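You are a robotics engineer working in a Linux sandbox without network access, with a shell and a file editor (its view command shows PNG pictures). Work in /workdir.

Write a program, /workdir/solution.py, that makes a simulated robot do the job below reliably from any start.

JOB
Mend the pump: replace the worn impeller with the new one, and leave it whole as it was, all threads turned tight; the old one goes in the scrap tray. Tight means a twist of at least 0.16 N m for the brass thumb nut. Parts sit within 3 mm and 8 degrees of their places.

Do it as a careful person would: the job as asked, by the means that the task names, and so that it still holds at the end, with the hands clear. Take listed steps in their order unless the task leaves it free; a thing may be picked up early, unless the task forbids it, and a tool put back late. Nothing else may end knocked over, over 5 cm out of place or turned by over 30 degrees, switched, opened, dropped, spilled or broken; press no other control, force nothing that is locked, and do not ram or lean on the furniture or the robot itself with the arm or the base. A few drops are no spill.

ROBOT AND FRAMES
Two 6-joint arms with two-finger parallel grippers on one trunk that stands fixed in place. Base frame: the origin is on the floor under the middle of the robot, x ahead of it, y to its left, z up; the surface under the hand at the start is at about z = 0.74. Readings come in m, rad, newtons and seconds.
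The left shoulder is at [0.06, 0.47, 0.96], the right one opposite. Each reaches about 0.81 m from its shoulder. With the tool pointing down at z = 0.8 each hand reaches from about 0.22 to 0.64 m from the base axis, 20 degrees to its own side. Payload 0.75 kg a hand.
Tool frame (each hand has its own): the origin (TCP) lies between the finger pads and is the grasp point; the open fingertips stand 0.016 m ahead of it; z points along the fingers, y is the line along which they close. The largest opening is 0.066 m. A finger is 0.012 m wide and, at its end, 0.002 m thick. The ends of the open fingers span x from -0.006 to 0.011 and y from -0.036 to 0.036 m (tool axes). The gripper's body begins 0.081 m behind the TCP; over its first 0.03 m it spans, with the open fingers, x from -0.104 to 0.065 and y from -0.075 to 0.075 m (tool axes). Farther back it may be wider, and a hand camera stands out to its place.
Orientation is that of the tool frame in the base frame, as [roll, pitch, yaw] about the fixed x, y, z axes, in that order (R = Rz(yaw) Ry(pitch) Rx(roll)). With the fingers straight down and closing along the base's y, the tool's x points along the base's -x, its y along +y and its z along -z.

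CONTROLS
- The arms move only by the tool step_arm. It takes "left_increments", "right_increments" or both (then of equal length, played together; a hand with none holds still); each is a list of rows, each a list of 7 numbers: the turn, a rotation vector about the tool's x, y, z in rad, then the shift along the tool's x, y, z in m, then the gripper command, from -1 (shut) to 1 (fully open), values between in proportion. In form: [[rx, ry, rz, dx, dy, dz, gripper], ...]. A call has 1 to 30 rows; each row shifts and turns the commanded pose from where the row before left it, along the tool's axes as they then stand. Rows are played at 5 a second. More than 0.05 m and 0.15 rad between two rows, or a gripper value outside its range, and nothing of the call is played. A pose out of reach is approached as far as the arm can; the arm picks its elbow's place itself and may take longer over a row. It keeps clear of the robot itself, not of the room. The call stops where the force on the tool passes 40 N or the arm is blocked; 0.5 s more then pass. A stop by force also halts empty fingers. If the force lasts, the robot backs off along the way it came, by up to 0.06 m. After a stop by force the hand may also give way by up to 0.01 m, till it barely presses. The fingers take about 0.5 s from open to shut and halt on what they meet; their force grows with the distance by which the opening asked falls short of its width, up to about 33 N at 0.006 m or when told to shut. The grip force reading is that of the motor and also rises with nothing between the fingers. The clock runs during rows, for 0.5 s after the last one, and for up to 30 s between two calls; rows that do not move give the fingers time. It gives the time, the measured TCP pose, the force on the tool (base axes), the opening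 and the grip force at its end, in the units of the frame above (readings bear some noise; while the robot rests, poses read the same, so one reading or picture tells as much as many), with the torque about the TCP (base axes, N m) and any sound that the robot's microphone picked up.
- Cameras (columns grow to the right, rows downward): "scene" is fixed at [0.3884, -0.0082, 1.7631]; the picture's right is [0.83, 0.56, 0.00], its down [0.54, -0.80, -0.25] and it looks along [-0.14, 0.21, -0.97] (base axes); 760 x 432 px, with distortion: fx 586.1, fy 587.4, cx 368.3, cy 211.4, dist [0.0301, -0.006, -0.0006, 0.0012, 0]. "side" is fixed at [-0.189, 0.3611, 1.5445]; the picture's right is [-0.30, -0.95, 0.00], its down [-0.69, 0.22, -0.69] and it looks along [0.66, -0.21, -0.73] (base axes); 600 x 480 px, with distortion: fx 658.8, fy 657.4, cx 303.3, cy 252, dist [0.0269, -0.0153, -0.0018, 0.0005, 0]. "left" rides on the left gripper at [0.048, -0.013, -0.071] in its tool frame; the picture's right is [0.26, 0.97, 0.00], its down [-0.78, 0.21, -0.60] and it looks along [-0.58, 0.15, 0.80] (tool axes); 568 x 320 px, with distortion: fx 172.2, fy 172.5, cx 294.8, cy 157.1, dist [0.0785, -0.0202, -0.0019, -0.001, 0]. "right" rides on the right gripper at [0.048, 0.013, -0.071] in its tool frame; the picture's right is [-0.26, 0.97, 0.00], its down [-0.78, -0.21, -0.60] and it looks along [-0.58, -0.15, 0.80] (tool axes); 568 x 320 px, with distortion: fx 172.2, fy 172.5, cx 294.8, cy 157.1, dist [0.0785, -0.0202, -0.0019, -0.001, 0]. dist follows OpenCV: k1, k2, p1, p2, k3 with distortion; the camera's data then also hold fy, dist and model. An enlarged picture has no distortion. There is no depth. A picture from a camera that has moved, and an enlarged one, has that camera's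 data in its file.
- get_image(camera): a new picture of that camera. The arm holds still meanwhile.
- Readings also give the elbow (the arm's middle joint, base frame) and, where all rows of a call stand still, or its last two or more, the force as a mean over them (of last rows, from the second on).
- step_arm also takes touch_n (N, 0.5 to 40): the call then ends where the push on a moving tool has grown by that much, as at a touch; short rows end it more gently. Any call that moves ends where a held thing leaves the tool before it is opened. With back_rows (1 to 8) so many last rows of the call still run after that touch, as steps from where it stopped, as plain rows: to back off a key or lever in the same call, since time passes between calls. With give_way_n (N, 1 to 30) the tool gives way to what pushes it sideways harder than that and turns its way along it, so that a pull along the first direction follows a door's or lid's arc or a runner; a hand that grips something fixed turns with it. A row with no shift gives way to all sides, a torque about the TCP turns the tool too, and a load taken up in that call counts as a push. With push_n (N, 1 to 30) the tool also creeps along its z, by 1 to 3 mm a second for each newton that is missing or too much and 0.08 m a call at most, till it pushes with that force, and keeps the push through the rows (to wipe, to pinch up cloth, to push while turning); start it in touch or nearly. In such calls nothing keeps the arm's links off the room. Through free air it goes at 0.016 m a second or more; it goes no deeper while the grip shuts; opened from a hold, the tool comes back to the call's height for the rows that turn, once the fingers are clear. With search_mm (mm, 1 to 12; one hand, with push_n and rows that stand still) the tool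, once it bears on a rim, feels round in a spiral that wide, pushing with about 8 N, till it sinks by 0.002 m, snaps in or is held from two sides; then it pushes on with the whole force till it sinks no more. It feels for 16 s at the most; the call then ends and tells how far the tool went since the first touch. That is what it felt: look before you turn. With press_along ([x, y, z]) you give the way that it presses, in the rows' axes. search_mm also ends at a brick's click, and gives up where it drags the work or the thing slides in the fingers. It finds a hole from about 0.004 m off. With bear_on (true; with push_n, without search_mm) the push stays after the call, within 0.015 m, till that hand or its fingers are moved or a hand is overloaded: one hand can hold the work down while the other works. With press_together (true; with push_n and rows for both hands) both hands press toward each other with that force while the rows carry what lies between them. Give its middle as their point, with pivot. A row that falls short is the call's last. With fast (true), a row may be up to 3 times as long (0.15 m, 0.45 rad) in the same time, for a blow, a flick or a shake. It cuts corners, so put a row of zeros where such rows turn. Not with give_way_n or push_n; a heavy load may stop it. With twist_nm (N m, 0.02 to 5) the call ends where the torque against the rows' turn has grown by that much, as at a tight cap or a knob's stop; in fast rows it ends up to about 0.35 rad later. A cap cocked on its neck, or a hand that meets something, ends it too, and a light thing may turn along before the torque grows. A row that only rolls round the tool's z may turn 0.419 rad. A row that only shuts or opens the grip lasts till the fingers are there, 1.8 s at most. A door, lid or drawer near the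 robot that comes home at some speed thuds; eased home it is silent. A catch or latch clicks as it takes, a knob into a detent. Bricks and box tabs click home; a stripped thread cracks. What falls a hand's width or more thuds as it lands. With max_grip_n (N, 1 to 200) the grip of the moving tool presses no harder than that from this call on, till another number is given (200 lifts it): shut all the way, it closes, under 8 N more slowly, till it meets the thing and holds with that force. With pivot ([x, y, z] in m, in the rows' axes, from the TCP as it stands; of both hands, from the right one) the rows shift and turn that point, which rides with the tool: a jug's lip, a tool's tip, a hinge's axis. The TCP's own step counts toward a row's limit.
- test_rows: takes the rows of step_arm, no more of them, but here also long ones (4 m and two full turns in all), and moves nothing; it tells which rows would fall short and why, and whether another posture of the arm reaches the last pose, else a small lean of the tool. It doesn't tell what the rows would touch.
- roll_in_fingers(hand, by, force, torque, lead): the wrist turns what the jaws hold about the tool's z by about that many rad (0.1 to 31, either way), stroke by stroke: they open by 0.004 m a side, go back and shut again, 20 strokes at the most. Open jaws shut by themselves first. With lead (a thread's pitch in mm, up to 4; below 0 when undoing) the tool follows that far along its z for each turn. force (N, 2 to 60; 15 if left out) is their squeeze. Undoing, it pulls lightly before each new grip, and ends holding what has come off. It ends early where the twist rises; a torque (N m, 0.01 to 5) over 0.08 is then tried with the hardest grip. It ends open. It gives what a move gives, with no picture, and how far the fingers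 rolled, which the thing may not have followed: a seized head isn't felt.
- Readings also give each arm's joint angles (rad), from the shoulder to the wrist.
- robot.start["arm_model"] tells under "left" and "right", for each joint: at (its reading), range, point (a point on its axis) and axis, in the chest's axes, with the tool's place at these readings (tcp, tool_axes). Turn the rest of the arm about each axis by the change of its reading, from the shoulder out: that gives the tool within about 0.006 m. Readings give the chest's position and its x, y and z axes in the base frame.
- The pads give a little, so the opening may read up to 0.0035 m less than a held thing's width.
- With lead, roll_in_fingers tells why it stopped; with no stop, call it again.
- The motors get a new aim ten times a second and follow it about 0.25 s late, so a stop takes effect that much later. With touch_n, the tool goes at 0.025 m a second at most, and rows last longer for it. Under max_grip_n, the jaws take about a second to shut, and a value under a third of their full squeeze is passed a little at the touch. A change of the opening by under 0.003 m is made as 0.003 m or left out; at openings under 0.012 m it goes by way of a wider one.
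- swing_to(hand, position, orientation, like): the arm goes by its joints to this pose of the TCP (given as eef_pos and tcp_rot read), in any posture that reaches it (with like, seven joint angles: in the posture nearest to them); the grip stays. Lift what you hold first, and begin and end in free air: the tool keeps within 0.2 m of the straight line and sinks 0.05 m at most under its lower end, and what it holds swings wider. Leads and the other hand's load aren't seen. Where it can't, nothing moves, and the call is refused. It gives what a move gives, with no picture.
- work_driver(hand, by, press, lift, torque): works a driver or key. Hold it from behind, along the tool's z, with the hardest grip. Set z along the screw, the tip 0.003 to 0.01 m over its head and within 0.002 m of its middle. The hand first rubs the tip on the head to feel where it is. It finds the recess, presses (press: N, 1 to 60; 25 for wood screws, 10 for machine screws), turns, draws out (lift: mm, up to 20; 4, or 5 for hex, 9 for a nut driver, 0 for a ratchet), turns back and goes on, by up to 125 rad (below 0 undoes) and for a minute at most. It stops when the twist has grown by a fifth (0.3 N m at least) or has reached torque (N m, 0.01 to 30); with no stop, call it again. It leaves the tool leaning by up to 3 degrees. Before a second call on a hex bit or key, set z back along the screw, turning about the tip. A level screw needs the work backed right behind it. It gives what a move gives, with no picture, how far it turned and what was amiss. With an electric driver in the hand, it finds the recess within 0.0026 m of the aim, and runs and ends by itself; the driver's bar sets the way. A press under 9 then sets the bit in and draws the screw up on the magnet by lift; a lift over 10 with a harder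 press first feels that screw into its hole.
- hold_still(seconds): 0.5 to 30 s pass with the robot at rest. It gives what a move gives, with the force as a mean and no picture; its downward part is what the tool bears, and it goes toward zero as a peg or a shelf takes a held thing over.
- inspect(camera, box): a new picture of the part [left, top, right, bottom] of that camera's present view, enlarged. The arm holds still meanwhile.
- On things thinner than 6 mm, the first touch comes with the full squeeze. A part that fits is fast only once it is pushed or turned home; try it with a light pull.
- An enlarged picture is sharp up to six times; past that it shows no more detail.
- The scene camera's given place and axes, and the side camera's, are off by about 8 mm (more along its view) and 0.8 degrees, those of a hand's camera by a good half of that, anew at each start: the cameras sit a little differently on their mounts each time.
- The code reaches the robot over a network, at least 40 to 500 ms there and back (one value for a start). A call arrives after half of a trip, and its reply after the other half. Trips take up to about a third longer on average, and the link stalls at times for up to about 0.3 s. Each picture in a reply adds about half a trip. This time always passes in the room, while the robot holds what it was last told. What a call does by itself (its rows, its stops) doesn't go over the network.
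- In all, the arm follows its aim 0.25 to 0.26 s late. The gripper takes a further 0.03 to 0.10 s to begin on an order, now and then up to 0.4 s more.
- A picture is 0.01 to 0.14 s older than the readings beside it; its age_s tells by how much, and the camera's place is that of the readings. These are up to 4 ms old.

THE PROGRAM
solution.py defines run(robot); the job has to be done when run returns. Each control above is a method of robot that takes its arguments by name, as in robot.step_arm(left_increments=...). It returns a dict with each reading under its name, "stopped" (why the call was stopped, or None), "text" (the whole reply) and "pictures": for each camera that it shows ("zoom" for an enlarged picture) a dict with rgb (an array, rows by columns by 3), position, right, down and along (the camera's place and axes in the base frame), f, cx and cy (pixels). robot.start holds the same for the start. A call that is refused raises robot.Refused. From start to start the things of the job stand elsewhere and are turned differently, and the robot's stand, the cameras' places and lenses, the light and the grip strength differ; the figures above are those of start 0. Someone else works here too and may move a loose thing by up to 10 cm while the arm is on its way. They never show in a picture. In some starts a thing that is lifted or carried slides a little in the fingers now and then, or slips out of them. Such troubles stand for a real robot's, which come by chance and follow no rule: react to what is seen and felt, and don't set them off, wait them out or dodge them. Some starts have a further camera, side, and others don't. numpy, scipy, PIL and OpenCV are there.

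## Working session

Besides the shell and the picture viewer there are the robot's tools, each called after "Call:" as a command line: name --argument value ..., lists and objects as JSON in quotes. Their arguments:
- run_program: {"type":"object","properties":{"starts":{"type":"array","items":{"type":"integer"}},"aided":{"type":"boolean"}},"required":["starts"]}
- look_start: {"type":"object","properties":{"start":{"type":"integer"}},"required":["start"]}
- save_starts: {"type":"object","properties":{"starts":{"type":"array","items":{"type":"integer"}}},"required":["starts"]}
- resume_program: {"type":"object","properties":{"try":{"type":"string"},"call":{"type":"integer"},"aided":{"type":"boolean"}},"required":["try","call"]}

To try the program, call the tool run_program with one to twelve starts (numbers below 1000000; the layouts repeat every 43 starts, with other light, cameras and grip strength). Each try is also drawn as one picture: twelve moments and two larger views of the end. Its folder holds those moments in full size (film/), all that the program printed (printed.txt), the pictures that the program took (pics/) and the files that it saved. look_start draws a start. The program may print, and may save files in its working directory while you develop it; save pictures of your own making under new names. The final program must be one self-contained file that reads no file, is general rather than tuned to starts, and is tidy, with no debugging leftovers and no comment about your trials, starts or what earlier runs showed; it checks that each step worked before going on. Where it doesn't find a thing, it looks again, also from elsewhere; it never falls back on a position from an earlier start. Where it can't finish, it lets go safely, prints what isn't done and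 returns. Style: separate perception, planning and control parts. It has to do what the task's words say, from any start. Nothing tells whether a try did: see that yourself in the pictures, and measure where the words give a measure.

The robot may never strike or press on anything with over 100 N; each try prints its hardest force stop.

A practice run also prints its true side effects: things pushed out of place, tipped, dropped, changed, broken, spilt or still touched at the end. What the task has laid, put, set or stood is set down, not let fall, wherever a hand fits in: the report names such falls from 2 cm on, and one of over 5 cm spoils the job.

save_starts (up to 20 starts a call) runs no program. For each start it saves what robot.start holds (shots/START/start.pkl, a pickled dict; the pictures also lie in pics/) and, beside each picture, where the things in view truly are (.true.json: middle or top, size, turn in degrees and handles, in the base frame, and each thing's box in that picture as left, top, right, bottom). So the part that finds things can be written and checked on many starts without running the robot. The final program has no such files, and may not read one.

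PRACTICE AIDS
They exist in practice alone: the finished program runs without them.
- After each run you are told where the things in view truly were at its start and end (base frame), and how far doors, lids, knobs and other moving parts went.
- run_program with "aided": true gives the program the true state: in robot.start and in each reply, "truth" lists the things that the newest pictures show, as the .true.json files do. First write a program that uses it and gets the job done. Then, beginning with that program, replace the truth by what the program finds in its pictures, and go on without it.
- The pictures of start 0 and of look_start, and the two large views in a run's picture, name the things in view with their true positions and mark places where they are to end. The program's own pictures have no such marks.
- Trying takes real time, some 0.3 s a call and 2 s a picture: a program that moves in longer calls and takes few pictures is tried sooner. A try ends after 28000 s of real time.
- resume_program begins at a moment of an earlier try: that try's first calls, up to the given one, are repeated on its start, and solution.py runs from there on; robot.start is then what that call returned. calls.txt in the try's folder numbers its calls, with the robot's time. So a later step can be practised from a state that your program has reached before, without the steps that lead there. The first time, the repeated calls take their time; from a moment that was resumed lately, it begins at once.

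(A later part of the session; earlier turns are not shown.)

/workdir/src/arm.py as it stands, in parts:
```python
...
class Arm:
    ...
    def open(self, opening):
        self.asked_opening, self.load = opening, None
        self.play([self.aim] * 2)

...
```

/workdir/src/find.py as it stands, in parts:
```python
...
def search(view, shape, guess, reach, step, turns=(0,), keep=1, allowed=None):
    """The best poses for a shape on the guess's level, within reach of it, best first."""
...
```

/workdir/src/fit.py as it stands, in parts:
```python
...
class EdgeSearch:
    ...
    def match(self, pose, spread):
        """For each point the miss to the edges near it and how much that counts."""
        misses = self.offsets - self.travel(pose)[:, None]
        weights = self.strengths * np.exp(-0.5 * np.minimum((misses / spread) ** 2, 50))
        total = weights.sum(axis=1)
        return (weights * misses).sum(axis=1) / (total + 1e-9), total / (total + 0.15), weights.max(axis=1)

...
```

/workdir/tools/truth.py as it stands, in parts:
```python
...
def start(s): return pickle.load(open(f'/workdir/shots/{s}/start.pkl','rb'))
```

```bash
cd /workdir/runs && ls 023_start5 && grep -v '^ *\. ' 023_start5/log.txt | grep -v 'swing_open' | cut -c1-170 | sed -n '30,150p'
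```

```text
calls.txt
film
film.png
log.pkl
log.txt
pics
printed.txt
solution.py
  > calibrate  left #16
   fit 6 fingers sup 0.92 n 364  [-2.0 -2.9 86.2 y-75 t36.9] moved [-1.  -0.8  0.5  0.3 -0.2  0.1]
   > travel  left [373.8 71.4 989.9 y-60 t18.0] 0.045 #22
    truth spa pump leafl (0.718, -0.042, 0.873) -70.0 0
   > sight_pump  left 0.045 #24
    fit 7 pump sup 0.79 n 1990  [425.2 -11.9 855.2 y3 t4.9] moved [-6.7  4.2 11.2 -4.6  1.6  3.2]
   < sight_pump True 
   > travel  left [479.5 79.4 903.4 y-120 t45.0] 0.03 #25
   > sight_pump  left 0.025 #27
    fit 8 pump sup 0.79 n 1443  [422.8 -14.8 841.2 y-0 t0.4] moved [-1.6 -2.8 -2.8  0.3  0.2 -0.2]
   < sight_pump True 
   > travel  left [395.8 90.4 903.4 y-75 t45.0] 0.03 #28
   > sight_pump  left 0.025 #30
    fit 9 pump sup 0.79 n 1686  [423.6 -16.6 843.9 y-0 t0.1] moved [-0.8 -0.5 -0.1 -0.   0.1  0.1]
   < sight_pump True 
   > travel  left [388.7 45.6 947.0 y-60 t18.0] 0.03 #31
   > sight_pump  left 0.025 #33
    fit 10 pump sup 0.81 n 1820  [424.0 -16.1 844.1 y-0 t0.0] moved [-0.4  0.   0.1 -0.   0.  -0. ]
   < sight_pump True 
   > travel  left [340.7 6.3 934.6 y-15 t27.0] 0.03 #34
   > sight_pump  left 0.025 #35
    fit 11 pump sup 0.77 n 1581  [423.7 -16.6 843.7 y-0 t0.2] moved [-0.6 -0.4 -0.3 -0.1  0.2 -0.1]
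   < sight_pump True 
   > travel  left [328.8 39.0 903.4 y-30 t45.0] 0.03 #36
   > sight_pump  left 0.025 #37
    fit 12 pump sup 0.77 n 1534  [423.7 -16.3 844.1 y-0 t0.1] moved [-0.6 -0.2  0.1  0.   0.1 -0. ]
   < sight_pump True 
   > travel  left [317.8 -44.7 903.4 y15 t45.0] 0.03 #38
   > sight_pump  left 0.025 #40
    fit 13 pump sup 0.75 n 1531  [424.5 -16.6 843.6 y-0 t0.2] moved [ 0.1 -0.5 -0.4 -0.1  0.1 -0.2]
   < sight_pump True 
  < calibrate True 6s
  > calibrate  right #41
   fit 14 fingers sup 0.90 n 357  [-3.1 -2.1 84.6 y-105 t36.3] moved [-1.6 -0.9 -1.1 -0.3 -0.2  0.1]
   > travel  right [352.9 -87.6 989.9 y45 t18.0] 0.045 #47
    > stow  #47
     > travel  left [259.4 377.0 1060.0 y-25 t0.0] #47
   > sight_pump  right 0.045 #52
    fit 15 pump sup 0.77 n 1845  [426.3 1.2 843.5 y2 t0.3] moved [ 1.9  2.3 -0.5 -0.2 -0.2  2.2]
   < sight_pump True 
   > travel  right [479.5 -111.7 903.4 y120 t45.0] 0.03 #53
   > sight_pump  right 0.025 #55
    fit 16 pump sup 0.78 n 1406  [424.7 -16.1 847.7 y-0 t0.6] moved [ 2.5 -6.2  3.7  0.6 -0.2  0.1]
   < sight_pump True 
   > travel  right [395.8 -122.7 903.4 y75 t45.0] 0.03 #56
   > sight_pump  right 0.025 #58
    fit 17 pump sup 0.78 n 1681  [423.5 -16.3 843.7 y-0 t0.2] moved [-0.9 -0.2 -0.3 -0.2 -0.1 -0.1]
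   < sight_pump True 
   > travel  right [374.5 -102.4 919.9 y60 t36.0] 0.03 #59
   > sight_pump  right 0.025 #60
    fit 18 pump sup 0.79 n 1758  [424.0 -16.3 844.4 y-0 t0.1] moved [-0.3 -0.1  0.4 -0.   0.1  0.1]
   < sight_pump True 
   > travel  right [373.9 -66.6 947.0 y45 t18.0] 0.03 #61
   > sight_pump  right 0.025 #62
    fit 19 pump sup 0.79 n 1693  [424.1 -16.3 844.1 y-0 t0.2] moved [-0.3 -0.1  0.1  0.   0.2  0.1]
   < sight_pump True 
   > travel  right [328.8 -71.3 903.4 y30 t45.0] 0.03 #63
   > sight_pump  right 0.025 #65
    fit 20 pump sup 0.74 n 1485  [424.0 -16.0 844.3 y-0 t0.1] moved [-0.4  0.1  0.3 -0.1 -0.   0. ]
   < sight_pump True 
   > travel  right [317.8 12.4 903.4 y-15 t45.0] 0.03 #66
   > sight_pump  right 0.025 #68
    fit 21 pump sup 0.75 n 1512  [424.3 -16.0 844.4 y-0 t0.0] moved [ 0.   0.2  0.4  0.  -0.   0.1]
   < sight_pump True 
  < calibrate True 7s
 < prepare None 56s
 > carry  cover [424.3 -16.1 844.0 y-0 t0.0] 1 True #69
 < carry Carry(6.382 left [-0.8 0.8 57.8 y-45 t25.0] [320.3 215.9 740.0 y-30 t0.0]) 
 > unscrew  nut 1 #69
  > reach_nut  nut 1 1 #69
   > stroke  nut 1 #69
   < stroke Stroke(11.86 left 0.4363 5.236 6.021) 
   > travel  left [475.8 -15.3 936.8 y-60 t25.0] #70
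    > stow  #70
     > travel  right [259.4 -377.0 1060.0 y25 t0.0] #70
   > locate  left nut 1 0.006 #75
    fit 22 nut sup 0.75 n 147  [476.5 -16.5 851.9 y-0 t0.1] moved [ 0.1 -0.1 -0.1 -0.1  0.1 -0. ]
   > come_down  left nut 1 [-0.6 1.0 39.8 y-60 t25.0] #76
    > locate  left nut 1 #83
     fit 23 nut sup 0.70 n 181  [476.0 -16.0 852.5 y-0 t0.2] moved [-0.4  0.5  0.5  0.1  0.2 -0. ]
  < reach_nut Stroke(11.86 left 0.4363 5.236 6.021) 
  > feel_flats  Stroke(11.86 left 0.4363 5.236 6.021) nut 1 1 #90
  < feel_flats 5.89 
  truth brass thumb nu (0.481, 0.0, 0.868) -83.0 0
  truth brass thumb nu (0.481, 0.0, 0.868) -82.0 0
  truth brass thumb nu (0.407, 0.047, 0.868) -90.0 0
  truth brass thumb nu (0.407, -0.047, 0.868) -90.0 0
  truth brass thumb nu (0.481, 0.0, 0.869) -38.0 0
   truth brass thumb nu (0.481, 0.0, 0.869) -37.0 0
   truth brass thumb nu (0.407, 0.047, 0.868) -90.0 0
   truth brass thumb nu (0.407, -0.047, 0.868) -90.0 0
  truth brass thumb nu (0.481, 0.0, 0.869) 7.0 0
  truth brass thumb nu (0.481, 0.0, 0.869) 8.0 0
  truth brass thumb nu (0.407, 0.047, 0.868) -90.0 0
  truth brass thumb nu (0.407, -0.047, 0.868) -90.0 0
  truth brass thumb nu (0.481, 0.0, 0.869) 53.0 0
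  truth brass thumb nu (0.481, 0.0, 0.869) 98.0 0
  truth brass thumb nu (0.407, 0.047, 0.868) -90.0 0
  truth brass thumb nu (0.407, -0.047, 0.868) -90.0 0
  truth brass thumb nu (0.481, 0.0, 0.869) 142.0 0
   truth brass thumb nu (0.481, 0.0, 0.869) 143.0 0
   truth brass thumb nu (0.407, 0.047, 0.868) -90.0 0
   truth brass thumb nu (0.407, -0.047, 0.868) -90.0 0
  truth brass thumb nu (0.481, 0.0, 0.869) -172.0 0
  truth brass thumb nu (0.481, 0.0, 0.869) -127.0 0
  truth brass thumb nu (0.407, 0.047, 0.868) -90.0 0
  truth brass thumb nu (0.407, -0.047, 0.868) -90.0 0
  truth brass thumb nu (0.481, 0.0, 0.869) -82.0 0
   truth brass thumb nu (0.481, 0.0, 0.869) -83.0 0
   truth brass thumb nu (0.407, 0.047, 0.868) -90.0 0
   truth brass thumb nu (0.407, -0.047, 0.868) -90.0 0
  truth brass thumb nu (0.481, 0.0, 0.87) -37.0 0
  truth brass thumb nu (0.481, 0.0, 0.87) 8.0 0
  truth brass thumb nu (0.407, 0.047, 0.868) -90.0 0
  truth brass thumb nu (0.407, -0.047, 0.868) -90.0 0
  truth brass thumb nu (0.481, 0.0, 0.87) 53.0 0
  truth brass thumb nu (0.481, 0.0, 0.87) 98.0 0
  truth brass thumb nu (0.407, 0.047, 0.868) -90.0 0
  truth brass thumb nu (0.407, -0.047, 0.868) -90.0 0
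  truth brass thumb nu (0.481, 0.0, 0.87) 143.0 0
  > locate  left nut 1 #221
```

```bash
cd /workdir/runs && tail -42 023_start0/log.txt | cut -c1-170 | head -24; echo; tail -50 023_start2/log.txt | cut -c1-170 | head -30
```

```text
  File "solution.py", line 1733, in mend
    self.unscrew(nut)
    ~~~~~~~~~~~~^^^^^
  File "solution.py", line 1780, in g
    try: r=f(*a,**k)
           ~^^^^^^^^
  File "solution.py", line 1658, in unscrew
    stroke = self.reach_nut(nut, 1)
  File "solution.py", line 1780, in g
    try: r=f(*a,**k)
           ~^^^^^^^^
  File "solution.py", line 1618, in reach_nut
    self.come_down(stroke.arm, nut, grasp)
    ~~~~~~~~~~~~~~^^^^^^^^^^^^^^^^^^^^^^^^
  File "solution.py", line 1780, in g
    try: r=f(*a,**k)
           ~^^^^^^^^
  File "solution.py", line 1445, in come_down
    arm.settle(tool, tolerance, 1.5 * tolerance)
    ~~~~~~~~~~^^^^^^^^^^^^^^^^^^^^^^^^^^^^^^^^^^
  File "solution.py", line 1258, in settle
    self.go([self.joints + min(plans)[2]])
    ~~~~~~~^^^^^^^^^^^^^^^^^^^^^^^^^^^^^^^
  File "solution.py", line 1229, in go

    . l #1433 n2 [482.3 91.5 891.0 y0 t15.0] s0.535 F [ 0 -1  0] Tt -0.04 w 21.5 
    . l #1434 n2 [482.5 91.7 891.1 y0 t15.1] s0.535 F [ 4 -4  0] Tt 0.03 w 32.5 
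    !! swing_open ValueError number sections must be larger than 0.
   !! feel_flats ValueError number sections must be larger than 0.
  !! tighten ValueError number sections must be larger than 0.
 !! mend ValueError number sections must be larger than 0.
Traceback (most recent call last):
  File "solution.py", line 1826, in run
    try: _run(Spy(robot))
         ~~~~^^^^^^^^^^^^
  File "solution.py", line 1758, in run
    Mender(robot).mend()
    ~~~~~~~~~~~~~~~~~~^^
  File "solution.py", line 1780, in g
    try: r=f(*a,**k)
           ~^^^^^^^^
  File "solution.py", line 1745, in mend
    if not self.tighten(nut):
           ~~~~~~~~~~~~^^^^^
  File "solution.py", line 1780, in g
    try: r=f(*a,**k)
           ~^^^^^^^^
  File "solution.py", line 1698, in tighten
    arm, begin, most = stroke.arm, self.feel_flats(stroke, nut, -1), 0.0
                                   ~~~~~~~~~~~~~~~^^^^^^^^^^^^^^^^^
  File "solution.py", line 1780, in g
    try: r=f(*a,**k)
           ~^^^^^^^^
  File "solution.py", line 1649, in feel_flats
    self.swing_open(stroke, nut, heading, flats)
```

```bash
cd /workdir && cat > tools/lg.py <<'EOF'
"""lg.py RUN [from_call [to_call]] [-v] [-d depth]: filtered view of a run's log"""
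import sys,re,glob
args=[a for a in sys.argv[1:] if not a.startswith('-')]; v='-v' in sys.argv
depth=[int(a[2:]) for a in sys.argv if a.startswith('-d')]; depth=depth[0] if depth else 99
run=glob.glob('/workdir/runs/*'+args[0])[-1]; lo=int(args[1]) if len(args)>1 else 0; hi=int(args[2]) if len(args)>2 else 10**9
call=0; known={}
for l in open(run+'/log.txt'):
    l=l.rstrip(); s=l.lstrip(); d=len(l)-len(s)
    m=re.search(r'#(\d+)',l)
    if m: call=int(m.group(1))
    if s.startswith('truth'):
        m=re.match(r'truth (.*) \((.*), (.*), (.*)\) (\S+) (\S+)',s); p=[float(m.group(k)) for k in (2,3,4)]+[float(m.group(6)) if m.group(6)!='None' else 0]
        old=known.setdefault(m.group(1),[])
        if any(max(abs(a-b) for a,b in zip(p[:3],q))<0.0075 and abs(p[3]-q[3])<4 for q in old[-6:]) and '-t' not in sys.argv: continue
        old.append(p)
    if s.startswith('Traceback'): break
    if not lo<=call<=hi: continue
    if s.startswith('. ') and not v and 'STOP' not in s: continue
    if 'swing_open' in s and not v and '!!' not in s: continue
    if d>depth and not (s.startswith('!!') or 'SOUND' in s or 'STOP' in s): continue
    print(l[:175])
EOF
python tools/lg.py 023_start5 440 560 -v | tail -75
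```

```text
  . l #494 n8 [474.1 -15.9 898.2 y-15 t25.0] s0.566 F [-9 15 -1] Tt 0.04 w 21.3
  > swing_open  Stroke(11.86 left 0.4363 5.236 6.021) nut 1 6.021 5.236 #494
   . l #495 n2 [474.3 -15.9 898.4 y-15 t24.9] s0.566 F [ 5 -6 -1] Tt -0.01 w 21.3
   . l #496 n2 [474.0 -15.9 896.6 y-15 t24.8] s0.565 F [ 13 -17   2] Tt -0.06 w 32.5
   . l #497 n8 [475.4 -14.7 897.7 y-60 t24.9] s0.552 F [-16  15  -2] Tt -0.01 w 32.5
   . l #498 n2 [475.1 -14.6 898.1 y-60 t24.9] s0.552 F [-9 10 -5] Tt -0.02 w 32.5
  . l #499 n2 [475.2 -14.6 898.3 y-60 t24.9] s0.553 F [ 3 -2  1] Tt 0.09 w 21.3
  . l #500 n8 [474.2 -16.1 898.4 y-15 t25.0] s0.566 F [-12  19  -1] Tt -0.02 w 21.3
  > swing_open  Stroke(11.86 left 0.4363 5.236 6.021) nut 1 6.021 5.236 #500
   . l #501 n2 [474.3 -16.0 898.6 y-15 t25.0] s0.566 F [ 3 -3  0] Tt -0.04 w 21.3
   . l #502 n2 [474.1 -15.8 896.2 y-15 t25.0] s0.565 F [ 13 -16   0] Tt -0.07 w 32.5
   . l #503 n8 [474.7 -14.5 897.6 y-60 t24.9] s0.552 F [-16  14  -2] Tt -0.04 w 32.5
   . l #504 n2 [475.3 -14.2 897.8 y-60 t24.9] s0.552 F [ 10 -10   0] Tt 0.01 w 32.5
  . l #505 n2 [475.1 -14.4 897.8 y-60 t25.2] s0.551 F [ 14 -14   4] Tt -0.07 w 21.3
  . l #506 n8 [473.8 -16.0 897.9 y-15 t25.3] s0.565 F [-14  20   0] Tt -0.07 w 21.3
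  > swing_open  Stroke(11.86 left 0.4363 5.236 6.021) nut 1 6.021 5.236 #506
   . l #507 n2 [473.9 -16.0 898.1 y-15 t25.3] s0.565 F [ 2 -2  0] Tt 0.00 w 21.3
   . l #508 n2 [473.8 -16.0 898.2 y-15 t25.3] s0.565 F [ 2 -2 -1] Tt -0.03 w 32.5
   . l #509 n8 [475.8 -14.4 897.2 y-60 t25.0] s0.552 F [-16  15  -3] Tt 0.01 w 32.5
   . l #510 n2 [476.5 -13.9 897.5 y-60 t25.0] s0.552 F [ 3 -4 -2] Tt -0.02 w 32.5
  . l #511 n2 [475.4 -15.0 897.5 y-60 t25.0] s0.552 F [ 9 -9  1] Tt -0.04 w 21.3
  . l #512 n8 [474.4 -16.0 897.5 y-15 t25.1] s0.566 F [-14  20  -1] Tt 0.07 w 21.3
  > swing_open  Stroke(11.86 left 0.4363 5.236 6.021) nut 1 6.021 5.236 #512
   . l #513 n2 [474.6 -15.9 897.7 y-16 t25.0] s0.566 F [-7  9 -1] Tt 0.05 w 21.3
   . l #514 n2 [474.8 -17.0 897.5 y-16 t25.1] s0.566 F [ 12 -15   2] Tt -0.02 w 32.5
   . l #515 n8 [474.5 -15.6 898.8 y-60 t25.0] s0.552 F [-11  11  -2] Tt -0.03 w 32.5
   . l #516 n3 [476.6 -14.1 896.2 y-60 t24.9] s0.552 F [ 4 -5  4] Tt 0.03 w 32.5
   . l #517 n3 [476.2 -15.3 899.2 y-60 t24.6] s0.555 F [-16  16  -2] Tt -0.03 w 32.5
   . l #518 n3 [475.5 -15.9 898.2 y-60 t25.3] s0.553 F [ 17 -18  -1] Tt -0.02 w 32.5
   . l #519 n3 [474.6 -14.6 896.8 y-60 t25.0] s0.552 F [ 17 -17  -1] Tt 0.03 w 32.5
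   . l #520 n2 [474.5 -13.9 895.8 y-60 t24.9] s0.551 F [-1  2 -1] Tt 0.03 w 32.5
  . l #521 n2 [474.8 -13.7 895.9 y-60 t24.9] s0.551 F [-4  4  0] Tt -0.04 w 21.3
  . l #522 n8 [473.3 -15.5 896.0 y-15 t25.4] s0.563 F [-13  17   0] Tt 0.00 w 21.3
  > swing_open  Stroke(11.86 left 0.4363 5.236 6.021) nut 1 6.021 5.236 #522
   . l #523 n2 [473.6 -16.2 896.1 y-15 t25.4] s0.564 F [  7 -10   2] Tt -0.02 w 21.3
   . l #524 n2 [473.6 -15.4 893.5 y-15 t25.5] s0.562 F [ 1 -1 -1] Tt -0.06 w 32.5
   . l #525 n8 [475.1 -12.5 894.7 y-60 t24.6] s0.551 F [-16  16  -2] Tt -0.03 w 32.5
   . l #526 n3 [475.6 -13.8 897.1 y-60 t24.9] s0.552 F [-11  10   0] Tt 0.03 w 32.5
   . l #527 n3 [477.2 -16.8 898.6 y-60 t25.9] s0.553 F [-8  7  0] Tt 0.01 w 32.5
   . l #528 n3 [475.1 -14.3 896.6 y-60 t24.8] s0.553 F [-4  4  1] Tt 0.06 w 32.5
   . l #529 n3 [475.7 -14.2 898.0 y-60 t24.6] s0.554 F [-16  16  -2] Tt 0.02 w 32.5
   . l #530 n2 [475.3 -13.7 897.9 y-60 t24.5] s0.554 F [ 0 -1 -2] Tt -0.02 w 32.5
  . l #531 n2 [475.4 -13.6 897.7 y-60 t24.5] s0.554 F [ 9 -9  2] Tt 0.07 w 21.3
  . l #532 n8 [472.7 -15.1 897.9 y-16 t24.6] s0.564 F [-11  16   0] Tt 0.02 w 21.3
  > swing_open  Stroke(11.86 left 0.4363 5.236 6.021) nut 1 6.021 5.236 #532
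   . l #533 n2 [472.9 -15.1 898.0 y-16 t24.6] s0.565 F [ 2 -3  0] Tt 0.03 w 21.3
   . l #534 n2 [472.4 -14.6 894.4 y-16 t24.5] s0.563 F [ 11 -14   2] Tt 0.02 w 32.5
   . l #535 n8 [475.0 -13.5 894.1 y-60 t24.5] s0.552 F [-16  15  -2] Tt -0.03 w 32.5
   . l #536 n3 [476.2 -15.3 899.1 y-60 t25.3] s0.552 F [ 0  0 -6] Tt 0.00 w 32.5
   . l #537 n3 [475.2 -15.5 899.6 y-60 t25.4] s0.552 F [ 18 -18   0] Tt -0.03 w 32.5
   . l #538 n3 [474.5 -14.1 897.3 y-60 t24.9] s0.551 F [ 3 -4  4] Tt 0.00 w 32.5
   . l #539 n3 [475.4 -13.4 894.4 y-60 t24.9] s0.551 F [1 0 3] Tt 0.05 w 32.5
   . l #540 n3 [475.2 -13.6 896.3 y-60 t24.7] s0.552 F [-14  13  -2] Tt -0.08 w 32.5
   . l #541 n3 [475.5 -14.9 898.5 y-60 t24.9] s0.553 F [-16  15  -2] Tt -0.02 w 32.5
   . l #542 n2 [475.2 -15.2 898.4 y-60 t25.0] s0.553 F [ 11 -11   1] Tt -0.02 w 32.5
  . l #543 n2 [475.6 -15.4 897.9 y-60 t25.1] s0.553 F [ 14 -15   3] Tt 0.08 w 21.3
  . l #544 n8 [474.8 -16.1 898.1 y-16 t25.3] s0.565 F [-13  19   0] Tt 0.00 w 21.3
  > swing_open  Stroke(11.86 left 0.4363 5.236 6.021) nut 1 6.021 5.236 #544
   . l #545 n2 [475.0 -16.1 898.3 y-16 t25.3] s0.565 F [-6  8  0] Tt -0.02 w 21.3
   . l #546 n2 [474.8 -15.9 898.6 y-15 t25.1] s0.565 F [-5  8 -4] Tt -0.02 w 32.5
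   . l #547 n8 [474.3 -13.5 896.9 y-60 t24.8] s0.551 F [-16  15  -2] Tt -0.02 w 32.5
   . l #548 n3 [476.6 -15.6 898.0 y-60 t25.5] s0.552 F [-8  7  0] Tt 0.02 w 32.5
   . l #549 n3 [474.7 -15.1 896.7 y-60 t24.8] s0.552 F [-16  15  -2] Tt -0.04 w 32.5
   . l #550 n2 [475.9 -16.1 897.6 y-60 t25.3] s0.552 F [ 9 -9  1] Tt 0.05 w 32.5
  . l #551 n2 [475.7 -16.2 897.6 y-60 t25.3] s0.552 F [ 6 -5 -1] Tt -0.08 w 21.3
  . l #552 n8 [476.2 -16.9 897.3 y-15 t25.8] s0.566 F [-15  20  -1] Tt 0.02 w 21.3
  > swing_open  Stroke(11.86 left 0.4363 5.236 6.021) nut 1 6.021 5.236 #552
   . l #553 n2 [476.3 -17.0 897.5 y-15 t25.8] s0.566 F [ 4 -5  2] Tt -0.08 w 21.3
   . l #554 n2 [476.6 -17.5 898.0 y-15 t25.8] s0.566 F [ 2 -4  0] Tt -0.06 w 32.5
   . l #555 n8 [473.6 -14.8 897.0 y-60 t25.2] s0.550 F [-15  15  -2] Tt -0.04 w 32.5
   . l #556 n3 [476.8 -16.5 898.0 y-60 t25.8] s0.551 F [-16  15  -1] Tt -0.01 w 32.5
   . l #557 n3 [476.1 -14.0 898.3 y-60 t24.9] s0.552 F [-16  16  -1] Tt -0.06 w 32.5
   . l #558 n3 [476.1 -14.3 898.8 y-60 t24.8] s0.553 F [-15  16  -2] Tt 0.03 w 32.5
   . l #559 n3 [475.2 -15.6 898.2 y-60 t25.0] s0.553 F [ 3 -3  4] Tt -0.03 w 32.5
   . l #560 n2 [474.4 -15.5 898.6 y-60 t24.8] s0.553 F [-11   9  -5] Tt -0.02 w 32.5
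```

```bash
cd /workdir && python tools/lg.py 023_start0 68 90 -v | tail -32
```

```text
    . r #69 n16 [208.5 147.6 921.7 y60 t45.4] s0.514 F [ 1 20 -2] Tt 0.09 w 66.0
   > sight_pump  right 0.025 #69
    fit 20 pump sup 0.78 n 1621  [278.2 266.6 843.8 y44 t0.1] moved [ 0.3  0.1 -0.2  0.1 -0.  -0.2]
   < sight_pump True
   > travel  right [154.4 143.0 938.0 y45 t45.0] 0.03 #70
    . r #71 n14 [155.9 143.4 935.7 y45 t44.8] s0.532 F [  1 -17   0] Tt -0.04 w 66.0
   > sight_pump  right 0.025 #71
    fit 21 pump sup 0.77 n 1689  [278.3 266.7 844.2 y44 t0.2] moved [ 0.4  0.2  0.2  0.2 -0.1 -0. ]
   < sight_pump True
  < calibrate True 7s
 < prepare None 54s
 > carry  cover [277.9 266.5 844.0 y45 t0.0] 1 True #72
 < carry Carry(7.663 left [-0.0 -2.6 56.5 y-90 t5.0] [317.9 18.5 740.0 y30 t0.0])
 > unscrew  nut 1 #72
  > reach_nut  nut 1 1 #72
   > stroke  nut 1 #72
   < stroke Stroke(2.262 left 0 2.88 8.378)
   . l #73 n2 [155.5 414.1 1059.0 y-23 t33.7] s0.286 F [ 2 -2 -2] Tt -0.02 w 32.9
   > travel  left [311.6 303.8 934.8 y165 t0.0] #73
    > stow  #73
     > travel  right [259.4 -377.0 1060.0 y25 t0.0] #73
      . r #76 n72 [256.3 -379.4 1064.6 y25 t1.7] s0.370 F [8 6 4] Tt -0.05 w 66.0
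    . l #79 n63 [334.2 565.3 1138.5 y-139 t47.8] s0.339 F [-4 -5 -7] Tt -0.03 w 32.9
   > locate  left nut 1 0.006 #79
    fit 22 nut sup 0.71 n 179  [314.2 301.4 852.6 y-0 t0.2] moved [-0.8  1.5  0.6  0.1  0.1 -0. ]
   > come_down  left nut 1 [-3.4 0.9 37.8 y165 t0.0] #80
    . l #81 n20 [321.3 190.7 1021.5 y166 t30.2] s0.420 F [-6 10 -4] Tt -0.03 w 32.9
    . l #82 n3 [311.1 265.7 978.7 y-179 t39.0] s0.265 F [  6 -10   2] Tt 0.04 w 32.9
    !! come_down Refused row 5 steps farther than a row can; nothing moved
   !! reach_nut Refused row 5 steps farther than a row can; nothing moved
  !! unscrew Refused row 5 steps farther than a row can; nothing moved
 !! mend Refused row 5 steps farther than a row can; nothing moved
```

```bash
cd /workdir && python tools/lg.py 023_start0 0 56 -v | grep -v 'fit\|sight_pump\|truth' | tail -48; sed -n '1,3p;44,52p' runs/023_start0/calls.txt | cut -c1-260
```

```text
> mend  #0
 > prepare  #0
  . l #1 n15 [260.2 376.5 1062.0 y-25 t0.2] s0.374 F [ 9 -2  6] Tt 0.01 w 66.0
  . r #4 n69 [256.2 -378.2 1063.6 y25 t1.0] s0.371 F [7 5 7] Tt -0.03 w 66.0
  > survey_pump  #4
   > find_pump scene [380.0 0.0 844.0 y0 t0.0] 0.42 #4
   < find_pump [277.9 266.5 847.5 y45 t0.5] 6s
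   > find_pump side [277.9 266.5 844.0 y45 t0.0] 0.06 #6
   < find_pump [263.2 272.3 843.9 y45 t0.4]
  < survey_pump None 9s
  > survey_table  #8
   > seek scene  leaflet [0.278 0.266 0.74 ] 0.5 #8
   < seek [540.9 413.1 742.1 y39 t0.0] 16s
   > seek scene  scrap tray [0.278 0.266 0.74 ] 0.5 #10
   < seek [495.4 60.8 740.1 y45 t0.0]
   > seek scene  new impeller [0.278 0.266 0.74 ] 0.5 #12
   < seek [368.1 349.3 739.7 y-27 t0.0] 14s
  < survey_table None 32s
  > calibrate  left #16
   . l #17 n2 [258.3 376.3 1061.5 y-25 t0.2] s0.372 F [ 4 -1  2] Tt 0.03 w 20.1
   . l #19 n2 [258.2 376.2 1061.4 y-25 t0.3] s0.372 F [ 3 -2  3] Tt -0.03 w 44.0
   . l #21 n2 [258.1 376.2 1061.4 y-25 t0.3] s0.372 F [ 4 -2  2] Tt 0.05 w 66.0
   > travel  left [241.9 302.5 1014.0 y-45 t0.0] 0.045 #22
    . l #23 n14 [240.9 304.2 1013.0 y-45 t0.4] s0.353 F [2 0 6] Tt 0.03 w 66.0
   > travel  left [411.1 230.8 918.2 y165 t45.0] 0.03 #24
    . l #27 n61 [410.2 230.7 913.7 y166 t45.6] s0.555 F [-20  10  -1] Tt 0.10 w 66.0
   > travel  left [190.6 417.7 938.0 y-60 t45.0] 0.03 #28
    . l #32 n100 [195.4 430.1 960.5 y-71 t44.0] s0.186 F [3 8 4] Tt -0.04 w 66.0
   > travel  left [252.5 291.9 964.0 y-45 t0.0] 0.03 #33
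    . l #36 n65 [235.8 289.4 983.7 y-51 t1.1] s0.325 F [-6  7 -3] Tt -0.01 w 66.0
   > travel  left [126.7 353.8 938.0 y-30 t45.0] 0.03 #37
    . l #40 n69 [108.3 371.6 972.6 y-41 t25.8] s0.228 F [-2 -6  1] Tt -0.01 w 66.0
   > travel  left [171.4 237.9 903.4 y15 t45.0] 0.03 #41
    . l #43 n35 [142.0 227.5 876.2 y35 t48.3] s0.303 F [-2 -3  5] Tt -0.04 w 66.0
   > travel  left [313.6 133.3 918.2 y105 t45.0] 0.03 #44
    . l #47 n61 [143.1 205.5 860.7 y69 t56.6] s0.424 F [-2 13  1] Tt 0.00 w 66.0
  < calibrate True 6s
  > calibrate  right #48
   . r #49 n2 [254.7 -379.1 1064.2 y25 t1.6] s0.369 F [2 2 2] Tt -0.07 w 20.1
   . r #51 n2 [254.9 -379.1 1064.1 y25 t1.6] s0.369 F [4 2 3] Tt -0.01 w 44.0
   . r #53 n2 [255.1 -379.1 1064.0 y25 t1.7] s0.369 F [2 1 2] Tt -0.01 w 66.0
   > travel  right [241.4 130.1 951.6 y75 t36.0] 0.045 #54
    > stow  #54
     > travel  left [259.4 377.0 1060.0 y-25 t0.0] #54
1 3.9 s step_arm
2 9.5 s step_arm
3 15.1 s step_arm
44 168.3 s inspect
45 174.5 s step_arm
46 177.5 s step_arm
47 179.1 s step_arm
48 179.6 s inspect
49 182.1 s step_arm
50 182.6 s inspect
51 184.4 s step_arm
52 184.9 s inspect
```

```bash
cd /workdir && python tools/lg.py 023_start5 560 1300 -d2 | cut -c1-150 | head -90
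```

```text
  > locate  left nut 1 #566
  > leave_nut  left nut 1 #570
 < unscrew None 8s
 > bring  nut 1 True #573
  > carry  nut 1 [476.3 -16.3 858.0 y-0 t0.0] 24 True #573
  < carry Carry(6.511 left [-0.8 0.8 39.8 y-45 t25.0] [288.3 7.9 740.0 y-45 t0.0])
  > pick  nut 1 Carry(6.511 left [-0.8 0.8 39.8 y-45 t25.0] [288.3 7.9 740.0 y-45 t0.0]) #573
  < pick True
  > deliver  left Carry(6.511 left [-0.8 0.8 39.8 y-45 t25.0] [288.3 7.9 740.0 y-45 t0.0]) #597
  < deliver False
 < bring None 4s
 > unscrew  nut 2 #611
  > reach_nut  nut 2 1 #611
  < reach_nut Stroke(3.788 left 0 2.618 8.116)
  > feel_flats  Stroke(3.788 left 0 2.618 8.116) nut 2 1 #622
  < feel_flats 2.749
  > locate  left nut 2 #662
  > locate  left nut 2 #683
  > locate  left nut 2 #704
  > leave_nut  left nut 2 #720
 < unscrew None 3s
 > bring  nut 2 True #723
  > carry  nut 2 [402.6 31.1 858.0 y-0 t0.0] 24 True #723
  < carry Carry(4.959 left [0.5 -0.5 39.4 y-45 t15.0] [272.3 87.9 740.0 y-60 t0.0])
  > pick  nut 2 Carry(4.959 left [0.5 -0.5 39.4 y-45 t15.0] [272.3 87.9 740.0 y-60 t0.0]) #723
  < pick True
  > deliver  left Carry(4.959 left [0.5 -0.5 39.4 y-45 t15.0] [272.3 87.9 740.0 y-60 t0.0]) #738
  < deliver False
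 < bring None 4s
 > unscrew  nut 3 #750
  > reach_nut  nut 3 1 #750
  < reach_nut Stroke(4.77 right 0.2618 6.021 8.378)
  > feel_flats  Stroke(4.77 right 0.2618 6.021 8.378) nut 3 1 #763
  < feel_flats 6.676
  > locate  right nut 3 #812
  > locate  right nut 3 #844
  > locate  right nut 3 #886
  > leave_nut  right nut 3 #904
 < unscrew None 4s
 > bring  nut 3 True #907
  > carry  nut 3 [402.2 -63.2 858.0 y-0 t0.0] 24 True #907
  < carry Carry(4.753 right [0.5 0.5 39.4 y45 t15.0] [448.3 -152.1 740.0 y15 t0.0])
  > pick  nut 3 Carry(4.753 right [0.5 0.5 39.4 y45 t15.0] [448.3 -152.1 740.0 y15 t0.0]) #907
  < pick True
  > deliver  right Carry(4.753 right [0.5 0.5 39.4 y45 t15.0] [448.3 -152.1 740.0 y15 t0.0]) #922
  < deliver False
 < bring None 3s
 > bring  cover True #935
  > carry  cover [424.3 -16.1 844.0 y-0 t0.0] 1 True #935
  < carry Carry(6.382 left [-0.8 0.8 57.8 y-45 t25.0] [320.3 215.9 740.0 y-30 t0.0])
  > pick  cover Carry(6.382 left [-0.8 0.8 57.8 y-45 t25.0] [320.3 215.9 740.0 y-30 t0.0]) #935
  < pick True 7s
  > deliver  left Carry(6.382 left [-0.8 0.8 57.8 y-45 t25.0] [320.3 215.9 740.0 y-30 t0.0]) #950
  < deliver False
 < bring None 8s
 > bring  worn impeller #964
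  > carry  worn impeller [430.2 -314.6 752.5 y-0 t0.0] 24 False #964
  < carry Carry(1.535 right [-0.8 -0.8 34.8 y45 t25.0] None)
  > pick  worn impeller Carry(1.535 right [-0.8 -0.8 34.8 y45 t25.0] None) #964
  < pick True
  > deliver  right Carry(1.535 right [-0.8 -0.8 34.8 y45 t25.0] None) #981
  < deliver True
  > is_home  worn impeller #998
  < is_home False
  > carry  worn impeller [429.8 -310.7 751.0 y2 t0.0] 24 False #998
  < carry Carry(0.03502 right [0.9 3.4 32.8 y75 t0.0] None)
  > pick  worn impeller Carry(0.03502 right [0.9 3.4 32.8 y75 t0.0] None) #998
  < pick True
  > deliver  right Carry(0.03502 right [0.9 3.4 32.8 y75 t0.0] None) #1021
  < deliver True
  > is_home  worn impeller #1037
  < is_home True
 < bring None 6s
 > look_at_shaft  #1037
  > travel  right [386.5 -54.0 921.3 y45 t18.0] #1037
  > measure_shaft right  #1038
  < measure_shaft [0.0 0.0 0.0 y-0 t0.0]
 > bring  new impeller #1040
  > carry  new impeller [424.3 -16.1 847.0 y-1 t0.0] 4 False #1040
  < carry Carry(1.387 left [0.2 0.2 34.7 y-135 t20.0] None)
  > pick  new impeller Carry(1.387 left [0.2 0.2 34.7 y-135 t20.0] None) #1040
  < pick True
  > deliver  left Carry(1.387 left [0.2 0.2 34.7 y-135 t20.0] None) #1063
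  < deliver True
  > is_home  new impeller #1106
  < is_home True
 < bring None 4s
 > bring  cover #1106
  > carry  cover [424.3 -16.1 844.0 y-0 t0.0] 1 False #1106
  < carry Carry(1.257 left [-0.8 0.8 57.8 y-45 t25.0] None)
```

```bash
cd /workdir && cp solution.py tmp/sol_c5a.py && cat > solution.py <<'EOF'
def run(robot):
    print(robot.start['text'][:900]); print(robot.start['stopped'])
EOF
python tools/lg.py 023_start5 597 611 -v | cut -c1-150; python tools/lg.py 023_start5 981 998 -v | cut -c1-150
```

```text
  > deliver  left Carry(6.511 left [-0.8 0.8 39.8 y-45 t25.0] [288.3 7.9 740.0 y-45 t0.0]) #597
   > landing  left  #597
   < landing [288.3 7.9 740.0 y-45 t0.0]
   > set_down  left [288.3 7.9 740.0 y-45 t0.0] #597
    > travel  left [288.3 9.0 812.3 y-90 t25.1] #597
     truth brass thumb nu (0.357, 0.002, 0.943) 113.0 0
     truth brass thumb nu (0.295, 0.02, 0.784) 99.0 1
     . l #599 n45 [290.0 5.7 810.4 y-90 t25.1] s0.428 F [ 2 -3  4] Tt -0.02 w 22.7
    fit 32 nut sup 0.70 n 161  [290.4 5.0 768.1 y-45 t0.6] moved [ 0.1  0.4  0.2  0.2 -0.1  0. ]
    truth brass thumb nu (0.294, 0.023, 0.762) 98.0 1
    truth brass thumb nu (0.407, 0.047, 0.868) -90.0 0
    truth brass thumb nu (0.407, -0.047, 0.868) -90.0 0
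    . l #601 n5 [288.5 8.6 787.8 y-90 t25.4] s0.423 F [ 1 -3  4] Tt -0.05 w 22.7
    . l #602 n2 [287.7 7.5 788.4 y-90 t25.8] s0.423 F [ 2 -2 -1] Tt -0.06 w 22.7
    > lower  left [288.3 7.9 740.0 y-45 t0.0] #602
     . l #603 n3 [288.0 10.6 785.0 y-90 t24.9] s0.423 F [-6  8  4] Tt 0.05 w 22.7
     . l #604 n3 [287.0 8.6 784.4 y-90 t25.2] s0.424 F [-6 10  4] Tt 0.02 w 22.7
     . l #605 n3 [289.4 7.2 782.7 y-90 t25.7] s0.424 F [ 2 -3  6] Tt -0.04 w 22.7
     . l #606 n3 [289.3 7.4 782.6 y-90 t25.8] s0.424 F [ 4 -5  6] Tt -0.11 w 22.7
     . l #607 n3 [289.2 7.3 782.6 y-90 t25.8] s0.424 F [ 0  2 10] Tt -0.01 w 22.7
    < lower 0.000541
    > release  left #607
     . l #608 n2 [288.4 6.6 783.2 y-90 t26.1] s0.423 F [ 3 -4 -3] Tt -0.06 w 22.7
     . l #609 n2 [289.1 7.5 782.9 y-90 t25.8] s0.424 F [-1  0 -4] Tt 0.07 w 32.5
     . l #610 n7 [290.6 5.9 821.1 y-90 t26.4] s0.426 F [ 2 -5 -6] Tt 0.02 w 32.5
     > locate  left nut 1 0.006 #610
      fit 33 nut sup 0.67 n 170  [288.8 5.2 740.6 y-45 t0.5] moved [ 0.5  0.  -0.5  0.5  0.1 -0. ]
  < deliver False
 < bring None 4s
 > unscrew  nut 2 #611
  > reach_nut  nut 2 1 #611
   > stroke  nut 2 #611
   < stroke Stroke(3.788 left 0 2.618 8.116)
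  > deliver  right Carry(1.535 right [-0.8 -0.8 34.8 y45 t25.0] None) #981
   > landing  right  #981
   < landing [430.2 -314.6 752.5 y-60 t0.0]
   > travel  right [429.0 -314.2 862.1 y-15 t25.4] #981
    truth worn impeller (0.462, -0.167, 0.879) -125.0 1
    truth worn impeller (0.438, -0.297, 0.841) -150.0 1
    . r #983 n42 [430.5 -312.6 861.4 y-15 t25.4] s0.361 F [2 2 6] Tt -0.06 w 17.8
   > locate  right scrap tray 0.018 0.1745 #983
    fit 65 tray sup 0.53 n 260  [429.8 -310.7 747.0 y2 t0.3] moved [-0.3 -0.6 -1.5 -0.2 -0.1  0.6]
   > set_down  right [429.8 -310.7 751.0 y-60 t0.0] #984
    > travel  right [428.7 -310.3 815.6 y-15 t25.4] #984
     truth worn impeller (0.434, -0.294, 0.794) -150.0 0
     . r #985 n9 [427.0 -309.4 814.7 y-15 t25.5] s0.353 F [3 1 5] Tt -0.06 w 17.8
    fit 66 imp sup 0.73 n 450 bore 0.83 [428.1 -310.2 779.9 y-60 t0.2] moved [-0.1  0.   0.1  0.  -0.1  0.1]
    truth worn impeller (0.437, -0.294, 0.773) -150.0 0
    . r #987 n5 [429.7 -309.9 794.0 y-15 t25.5] s0.353 F [-6 -3  4] Tt -0.03 w 17.8
    . r #988 n2 [429.9 -309.5 793.9 y-15 t25.5] s0.353 F [ 3  4 -2] Tt 0.02 w 17.8
    > lower  right [429.8 -310.7 751.0 y-60 t0.0] #988
     . r #989 n3 [428.6 -310.6 791.7 y-15 t25.4] s0.352 F [3 2 5] Tt -0.06 w 17.8
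     . r #990 n3 [428.3 -310.1 789.5 y-15 t25.0] s0.353 F [-6 -5  4] Tt 0.03 w 17.8
     . r #991 n3 [430.1 -309.7 787.9 y-15 t25.7] s0.353 F [3 2 4] Tt -0.07 w 17.8
     truth worn impeller (0.435, -0.296, 0.763) -150.0 0
     . r #992 n3 [427.4 -312.4 783.9 y-15 t25.0] s0.351 F [0 0 4] Tt -0.08 w 17.8
     . r #993 n3 [428.8 -311.1 783.7 y-15 t25.3] s0.352 F [-6 -5  4] Tt -0.10 w 17.8
     . r #994 n3 [429.1 -308.6 781.6 y-15 t25.2] s0.353 F [-5 -3  5] Tt -0.06 w 17.8
    < lower -0.003884
    > release  right #994
     . r #995 n2 [429.0 -308.2 781.4 y-15 t25.1] s0.353 F [ 1  2 -2] Tt 0.05 w 17.8
     . r #996 n2 [429.4 -308.3 781.7 y-15 t25.2] s0.353 F [ 1  1 -2] Tt -0.06 w 28.7
     . r #997 n7 [430.4 -307.1 817.9 y-15 t25.3] s0.356 F [ 1 -1 -8] Tt 0.05 w 28.7
     > locate  right worn impeller 0.006 #997
      fit 67 imp sup 0.79 n 389 bore 0.89 [429.9 -308.2 744.5 y-60 t0.2] moved [ 1.4 -1.5 -2.4  0.1 -0.2  0.3]
  < deliver True
  > is_home  worn impeller #998
  < is_home False
  > carry  worn impeller [429.8 -310.7 751.0 y2 t0.0] 24 False #998
  < carry Carry(0.03502 right [0.9 3.4 32.8 y75 t0.0] None)
  > pick  worn impeller Carry(0.03502 right [0.9 3.4 32.8 y75 t0.0] None) #998
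```

Call:
resume_program --try "023_start0" --call 32

```text
start 0: the program ran to its end; ended at 122 s after 0 calls; force stops 0; side effects: none; picture: runs/024_start0/film.png
truly, at the start (base frame, m): new impeller middle [0.358, 0.352, 0.754], turned -27.0 degrees; black pump cover middle [0.265, 0.265, 0.872], turned -45.0 degrees; brass thumb nut middle [0.305, 0.305, 0.868], turned -45.0 degrees; brass thumb nut middle [0.219, 0.286, 0.868], turned -45.0 degrees; brass thumb nut middle [0.286, 0.219, 0.868], turned -45.0 degrees; worn impeller middle [0.268, 0.268, 0.861], turned -45.0 degrees; pump scrap top [0.487, 0.063, 0.744], turned -45.0 degrees; spa pump leaflet middle [0.53, 0.417, 0.873], turned -51.0 degrees; scrap tray middle [0.487, 0.063, 0.757], turned -45.0 degrees
truly, at the end (base frame, m): new impeller middle [0.358, 0.352, 0.754], turned -27.0 degrees; black pump cover middle [0.265, 0.265, 0.872], turned -45.0 degrees; brass thumb nut middle [0.305, 0.305, 0.868], turned -45.0 degrees; brass thumb nut middle [0.219, 0.286, 0.868], turned -45.0 degrees; brass thumb nut middle [0.286, 0.219, 0.868], turned -45.0 degrees; worn impeller middle [0.268, 0.268, 0.861], turned -45.0 degrees; pump scrap top [0.487, 0.063, 0.744], turned -45.0 degrees; spa pump leaflet middle [0.53, 0.417, 0.873], turned -51.0 degrees
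t: 121.3
left_eef_pos: [0.196, 0.4387, 0.9673]
left_tcp_rot: [3.037, 0.808, 1.918]
left_ft_force: [4.4, 8.0, 3.2]
left_torque: [-0.2, 0.12, -0.27]
left_grip_width: 0.066
left_finger_force: 0.1
left_joint angles: [-0.96, -0.74, 0.0, 2.712, 0.705, 1.604, -2.278]
left_elbow: [-0.0309, 0.3399, 1.222]
left hand out of reach, approached as far as the arm can: row 17 (row 17: the arm would meet the robot's body; short by 0.004 m and 0.017 rad)
right_eef_pos: [0.2547, -0.3792, 1.0642]
right_tcp_rot: [3.138, 0.026, -2.71]
right_ft_force: [1.5, -0.3, -0.4]
right_torque: [0.0, 0.0, 0.0]
right_grip_width: 0.066
right_finger_force: 0.0
right_joint angles: [0.433, -0.494, 0.0, 2.026, 0.003, 1.585, 0.0]
right_elbow: [-0.022, -0.5079, 1.252]
left joints allow a turn about the tool's z of: [0.0, 0.0]
chest position: [-0.0001, -0.0001, 0.9601]
chest axes: [[1.0, 0.0, 0.0], [0.0, 1.0, 0.0], [0.0, 0.0, 1.0]
None
```

```bash
cd /workdir && python tools/lg.py 023_start5 1190 1300 | cut -c1-150 | tail -62
```

```text
     fit 132 nut sup 0.15 n 78  [382.3 -250.1 740.3 y-0 t0.0] moved [ 0.5 -1.6  0.3 -0.   0.  -0. ]
     fit 133 nut sup 0.42 n 129  [429.6 -293.8 740.2 y0 t0.1] moved [-0.1 -0.3  0.2 -0.1 -0.1  0. ]
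     fit 134 nut sup 0.47 n 123  [418.2 -322.1 740.3 y0 t0.1] moved [ 0.4 -0.1  0.3  0.1  0.1  0. ]
    < seek [418.2 -322.1 740.3 y0 t0.0]
  > carry  nut 1 [476.3 -16.3 858.0 y-0 t0.0] 24 False #1250
  < carry Carry(3.166 right [7.1 4.1 36.3 y30 t30.0] None)
  > pick  nut 1 Carry(3.166 right [7.1 4.1 36.3 y30 t30.0] None) #1250
   > travel  right [425.3 -318.0 821.6 y30 t30.0] #1251
   > locate  right nut 1 0.018 3.142 #1253
    fit 135 nut sup 0.42 n 123  [432.8 -314.7 742.7 y0 t0.0] moved [-0.3 -0.1  2.4 -0.   0.  -0. ]
    !! locate Lost the nut 1 is not where it was
   !! pick Lost the nut 1 is not where it was
  > recover  the nut 1 is not where it was #1254
   > find  nut 1 [ 0.418 -0.322  0.74 ] #1256
    > stow  #1256
     > travel  right [259.4 -377.0 1060.0 y25 t0.0] #1256
    > seek scene  nut 1 [ 0.418 -0.322  0.74 ] 0.15 #1258
     fit 136 nut sup 0.17 n 82  [380.8 -251.8 740.2 y0 t0.0] moved [ 1.7 -0.2  0.2 -0.   0.   0. ]
     fit 137 nut sup 0.43 n 128  [429.6 -293.8 740.2 y-0 t0.1] moved [-0.6 -0.2  0.2 -0.1  0.  -0. ]
     fit 138 nut sup 0.40 n 135  [411.8 -311.2 740.2 y-0 t0.2] moved [-0.4  0.4  0.2 -0.1 -0.2 -0. ]
     fit 139 nut sup 0.22 n 149  [366.1 -452.3 740.5 y-0 t0.6] moved [ 0.4  0.3  0.5 -0.  -0.6 -0. ]
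    > seek side  nut 1 [ 0.418 -0.322  0.74 ] 0.15 #1263
     fit 140 nut sup 0.46 n 128  [444.4 -329.0 740.6 y0 t0.2] moved [-0.8 -0.9  0.6  0.1 -0.1  0. ]
    < seek [444.4 -329.0 740.6 y0 t0.0]
  > carry  nut 1 [476.3 -16.3 858.0 y-0 t0.0] 24 False #1265
  < carry Carry(2.981 right [-1.1 1.8 39.8 y-60 t30.0] None)
  > pick  nut 1 Carry(2.981 right [-1.1 1.8 39.8 y-60 t30.0] None) #1265
   > travel  right [443.3 -327.1 825.4 y-60 t30.0] #1266
   > locate  right nut 1 0.018 3.142 #1268
    fit 141 nut sup 0.37 n 66  [431.0 -317.4 739.2 y0 t0.0] moved [ 0.2  1.1 -1.4 -0.  -0.   0. ]
    !! locate Lost the nut 1 is not where it was
   !! pick Lost the nut 1 is not where it was
  > recover  the nut 1 is not where it was #1269
   > find  nut 1 [ 0.444 -0.329  0.741] #1271
    > stow  #1271
     > travel  right [259.4 -377.0 1060.0 y25 t0.0] #1271
    > seek scene  nut 1 [ 0.444 -0.329  0.741] 0.15 #1273
     fit 142 nut sup 0.19 n 80  [380.9 -251.2 740.2 y-0 t0.0] moved [ 1.1 -0.3  0.2  0.   0.  -0. ]
     fit 143 nut sup 0.43 n 128  [429.9 -293.9 739.7 y0 t0.1] moved [ 0.5 -0.9 -0.3 -0.1 -0.   0. ]
     fit 144 nut sup 0.37 n 135  [411.9 -311.7 739.8 y0 t0.1] moved [ 0.5  0.8 -0.2  0.1 -0.1  0. ]
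     fit 145 nut sup 0.23 n 149  [364.7 -456.1 740.4 y0 t0.3] moved [-0.2  0.4  0.4  0.1 -0.3  0.1]
    > seek side  nut 1 [ 0.444 -0.329  0.741] 0.15 #1278
     fit 146 nut sup 0.41 n 135  [446.1 -328.4 740.5 y-0 t0.1] moved [ 0.2  0.6  0.5 -0.1  0.  -0. ]
     fit 147 nut sup 0.11 n 67  [381.4 -377.8 739.7 y-0 t0.1] moved [ 1.5 -0.8 -0.3  0.   0.1 -0. ]
     fit 148 nut sup 0.42 n 135  [413.4 -324.5 740.2 y-0 t0.2] moved [ 2.  -0.   0.2 -0.1 -0.2 -0. ]
     fit 149 nut sup 0.15 n 104  [381.9 -264.3 740.1 y-0 t0.1] moved [ 0.5  0.1  0.1  0.   0.1 -0. ]
    > seek scene  nut 1 [ 0.444 -0.329  0.741] 0.6 #1283
     fit 150 nut sup 0.43 n 135  [261.3 -56.1 740.4 y-0 t0.1] moved [-0.1 -0.2  0.4  0.  -0.1 -0. ]
     fit 151 nut sup 0.19 n 83  [380.8 -252.2 740.4 y0 t0.0] moved [ 1.  -1.3  0.4 -0.   0.   0. ]
     fit 152 nut sup 0.18 n 153  [173.9 -552.0 740.8 y0 t0.2] moved [ 1.  -1.1  0.8  0.   0.2  0. ]
     fit 153 nut sup 0.42 n 128  [429.8 -293.8 739.9 y-0 t0.1] moved [ 0.4 -0.9 -0.1 -0.1  0.  -0. ]
    < seek None 6s
    > seek side  nut 1 [ 0.444 -0.329  0.741] 0.6 #1288
     fit 154 nut sup 0.40 n 135  [446.2 -328.4 740.7 y-0 t0.0] moved [ 0.3  0.5  0.7  0.  -0.  -0. ]
     fit 155 nut sup 0.07 n 62  [384.3 -377.2 739.7 y0 t0.0] moved [-1.5 -0.3 -0.3  0.  -0.   0. ]
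     fit 156 nut sup 0.40 n 135  [413.3 -324.5 740.2 y-0 t0.2] moved [ 1.9 -0.1  0.2 -0.1 -0.2 -0. ]
     fit 157 nut sup 0.23 n 178  [239.9 -149.8 739.4 y-0 t0.1] moved [-0.5  0.7 -0.6  0.  -0.1 -0. ]
    < seek None 6s
    !! find Impasse the nut 1 is not to be found
   !! recover Impasse the nut 1 is not to be found
  !! bring Impasse the nut 1 is not to be found
 !! mend Impasse the nut 1 is not to be found
```

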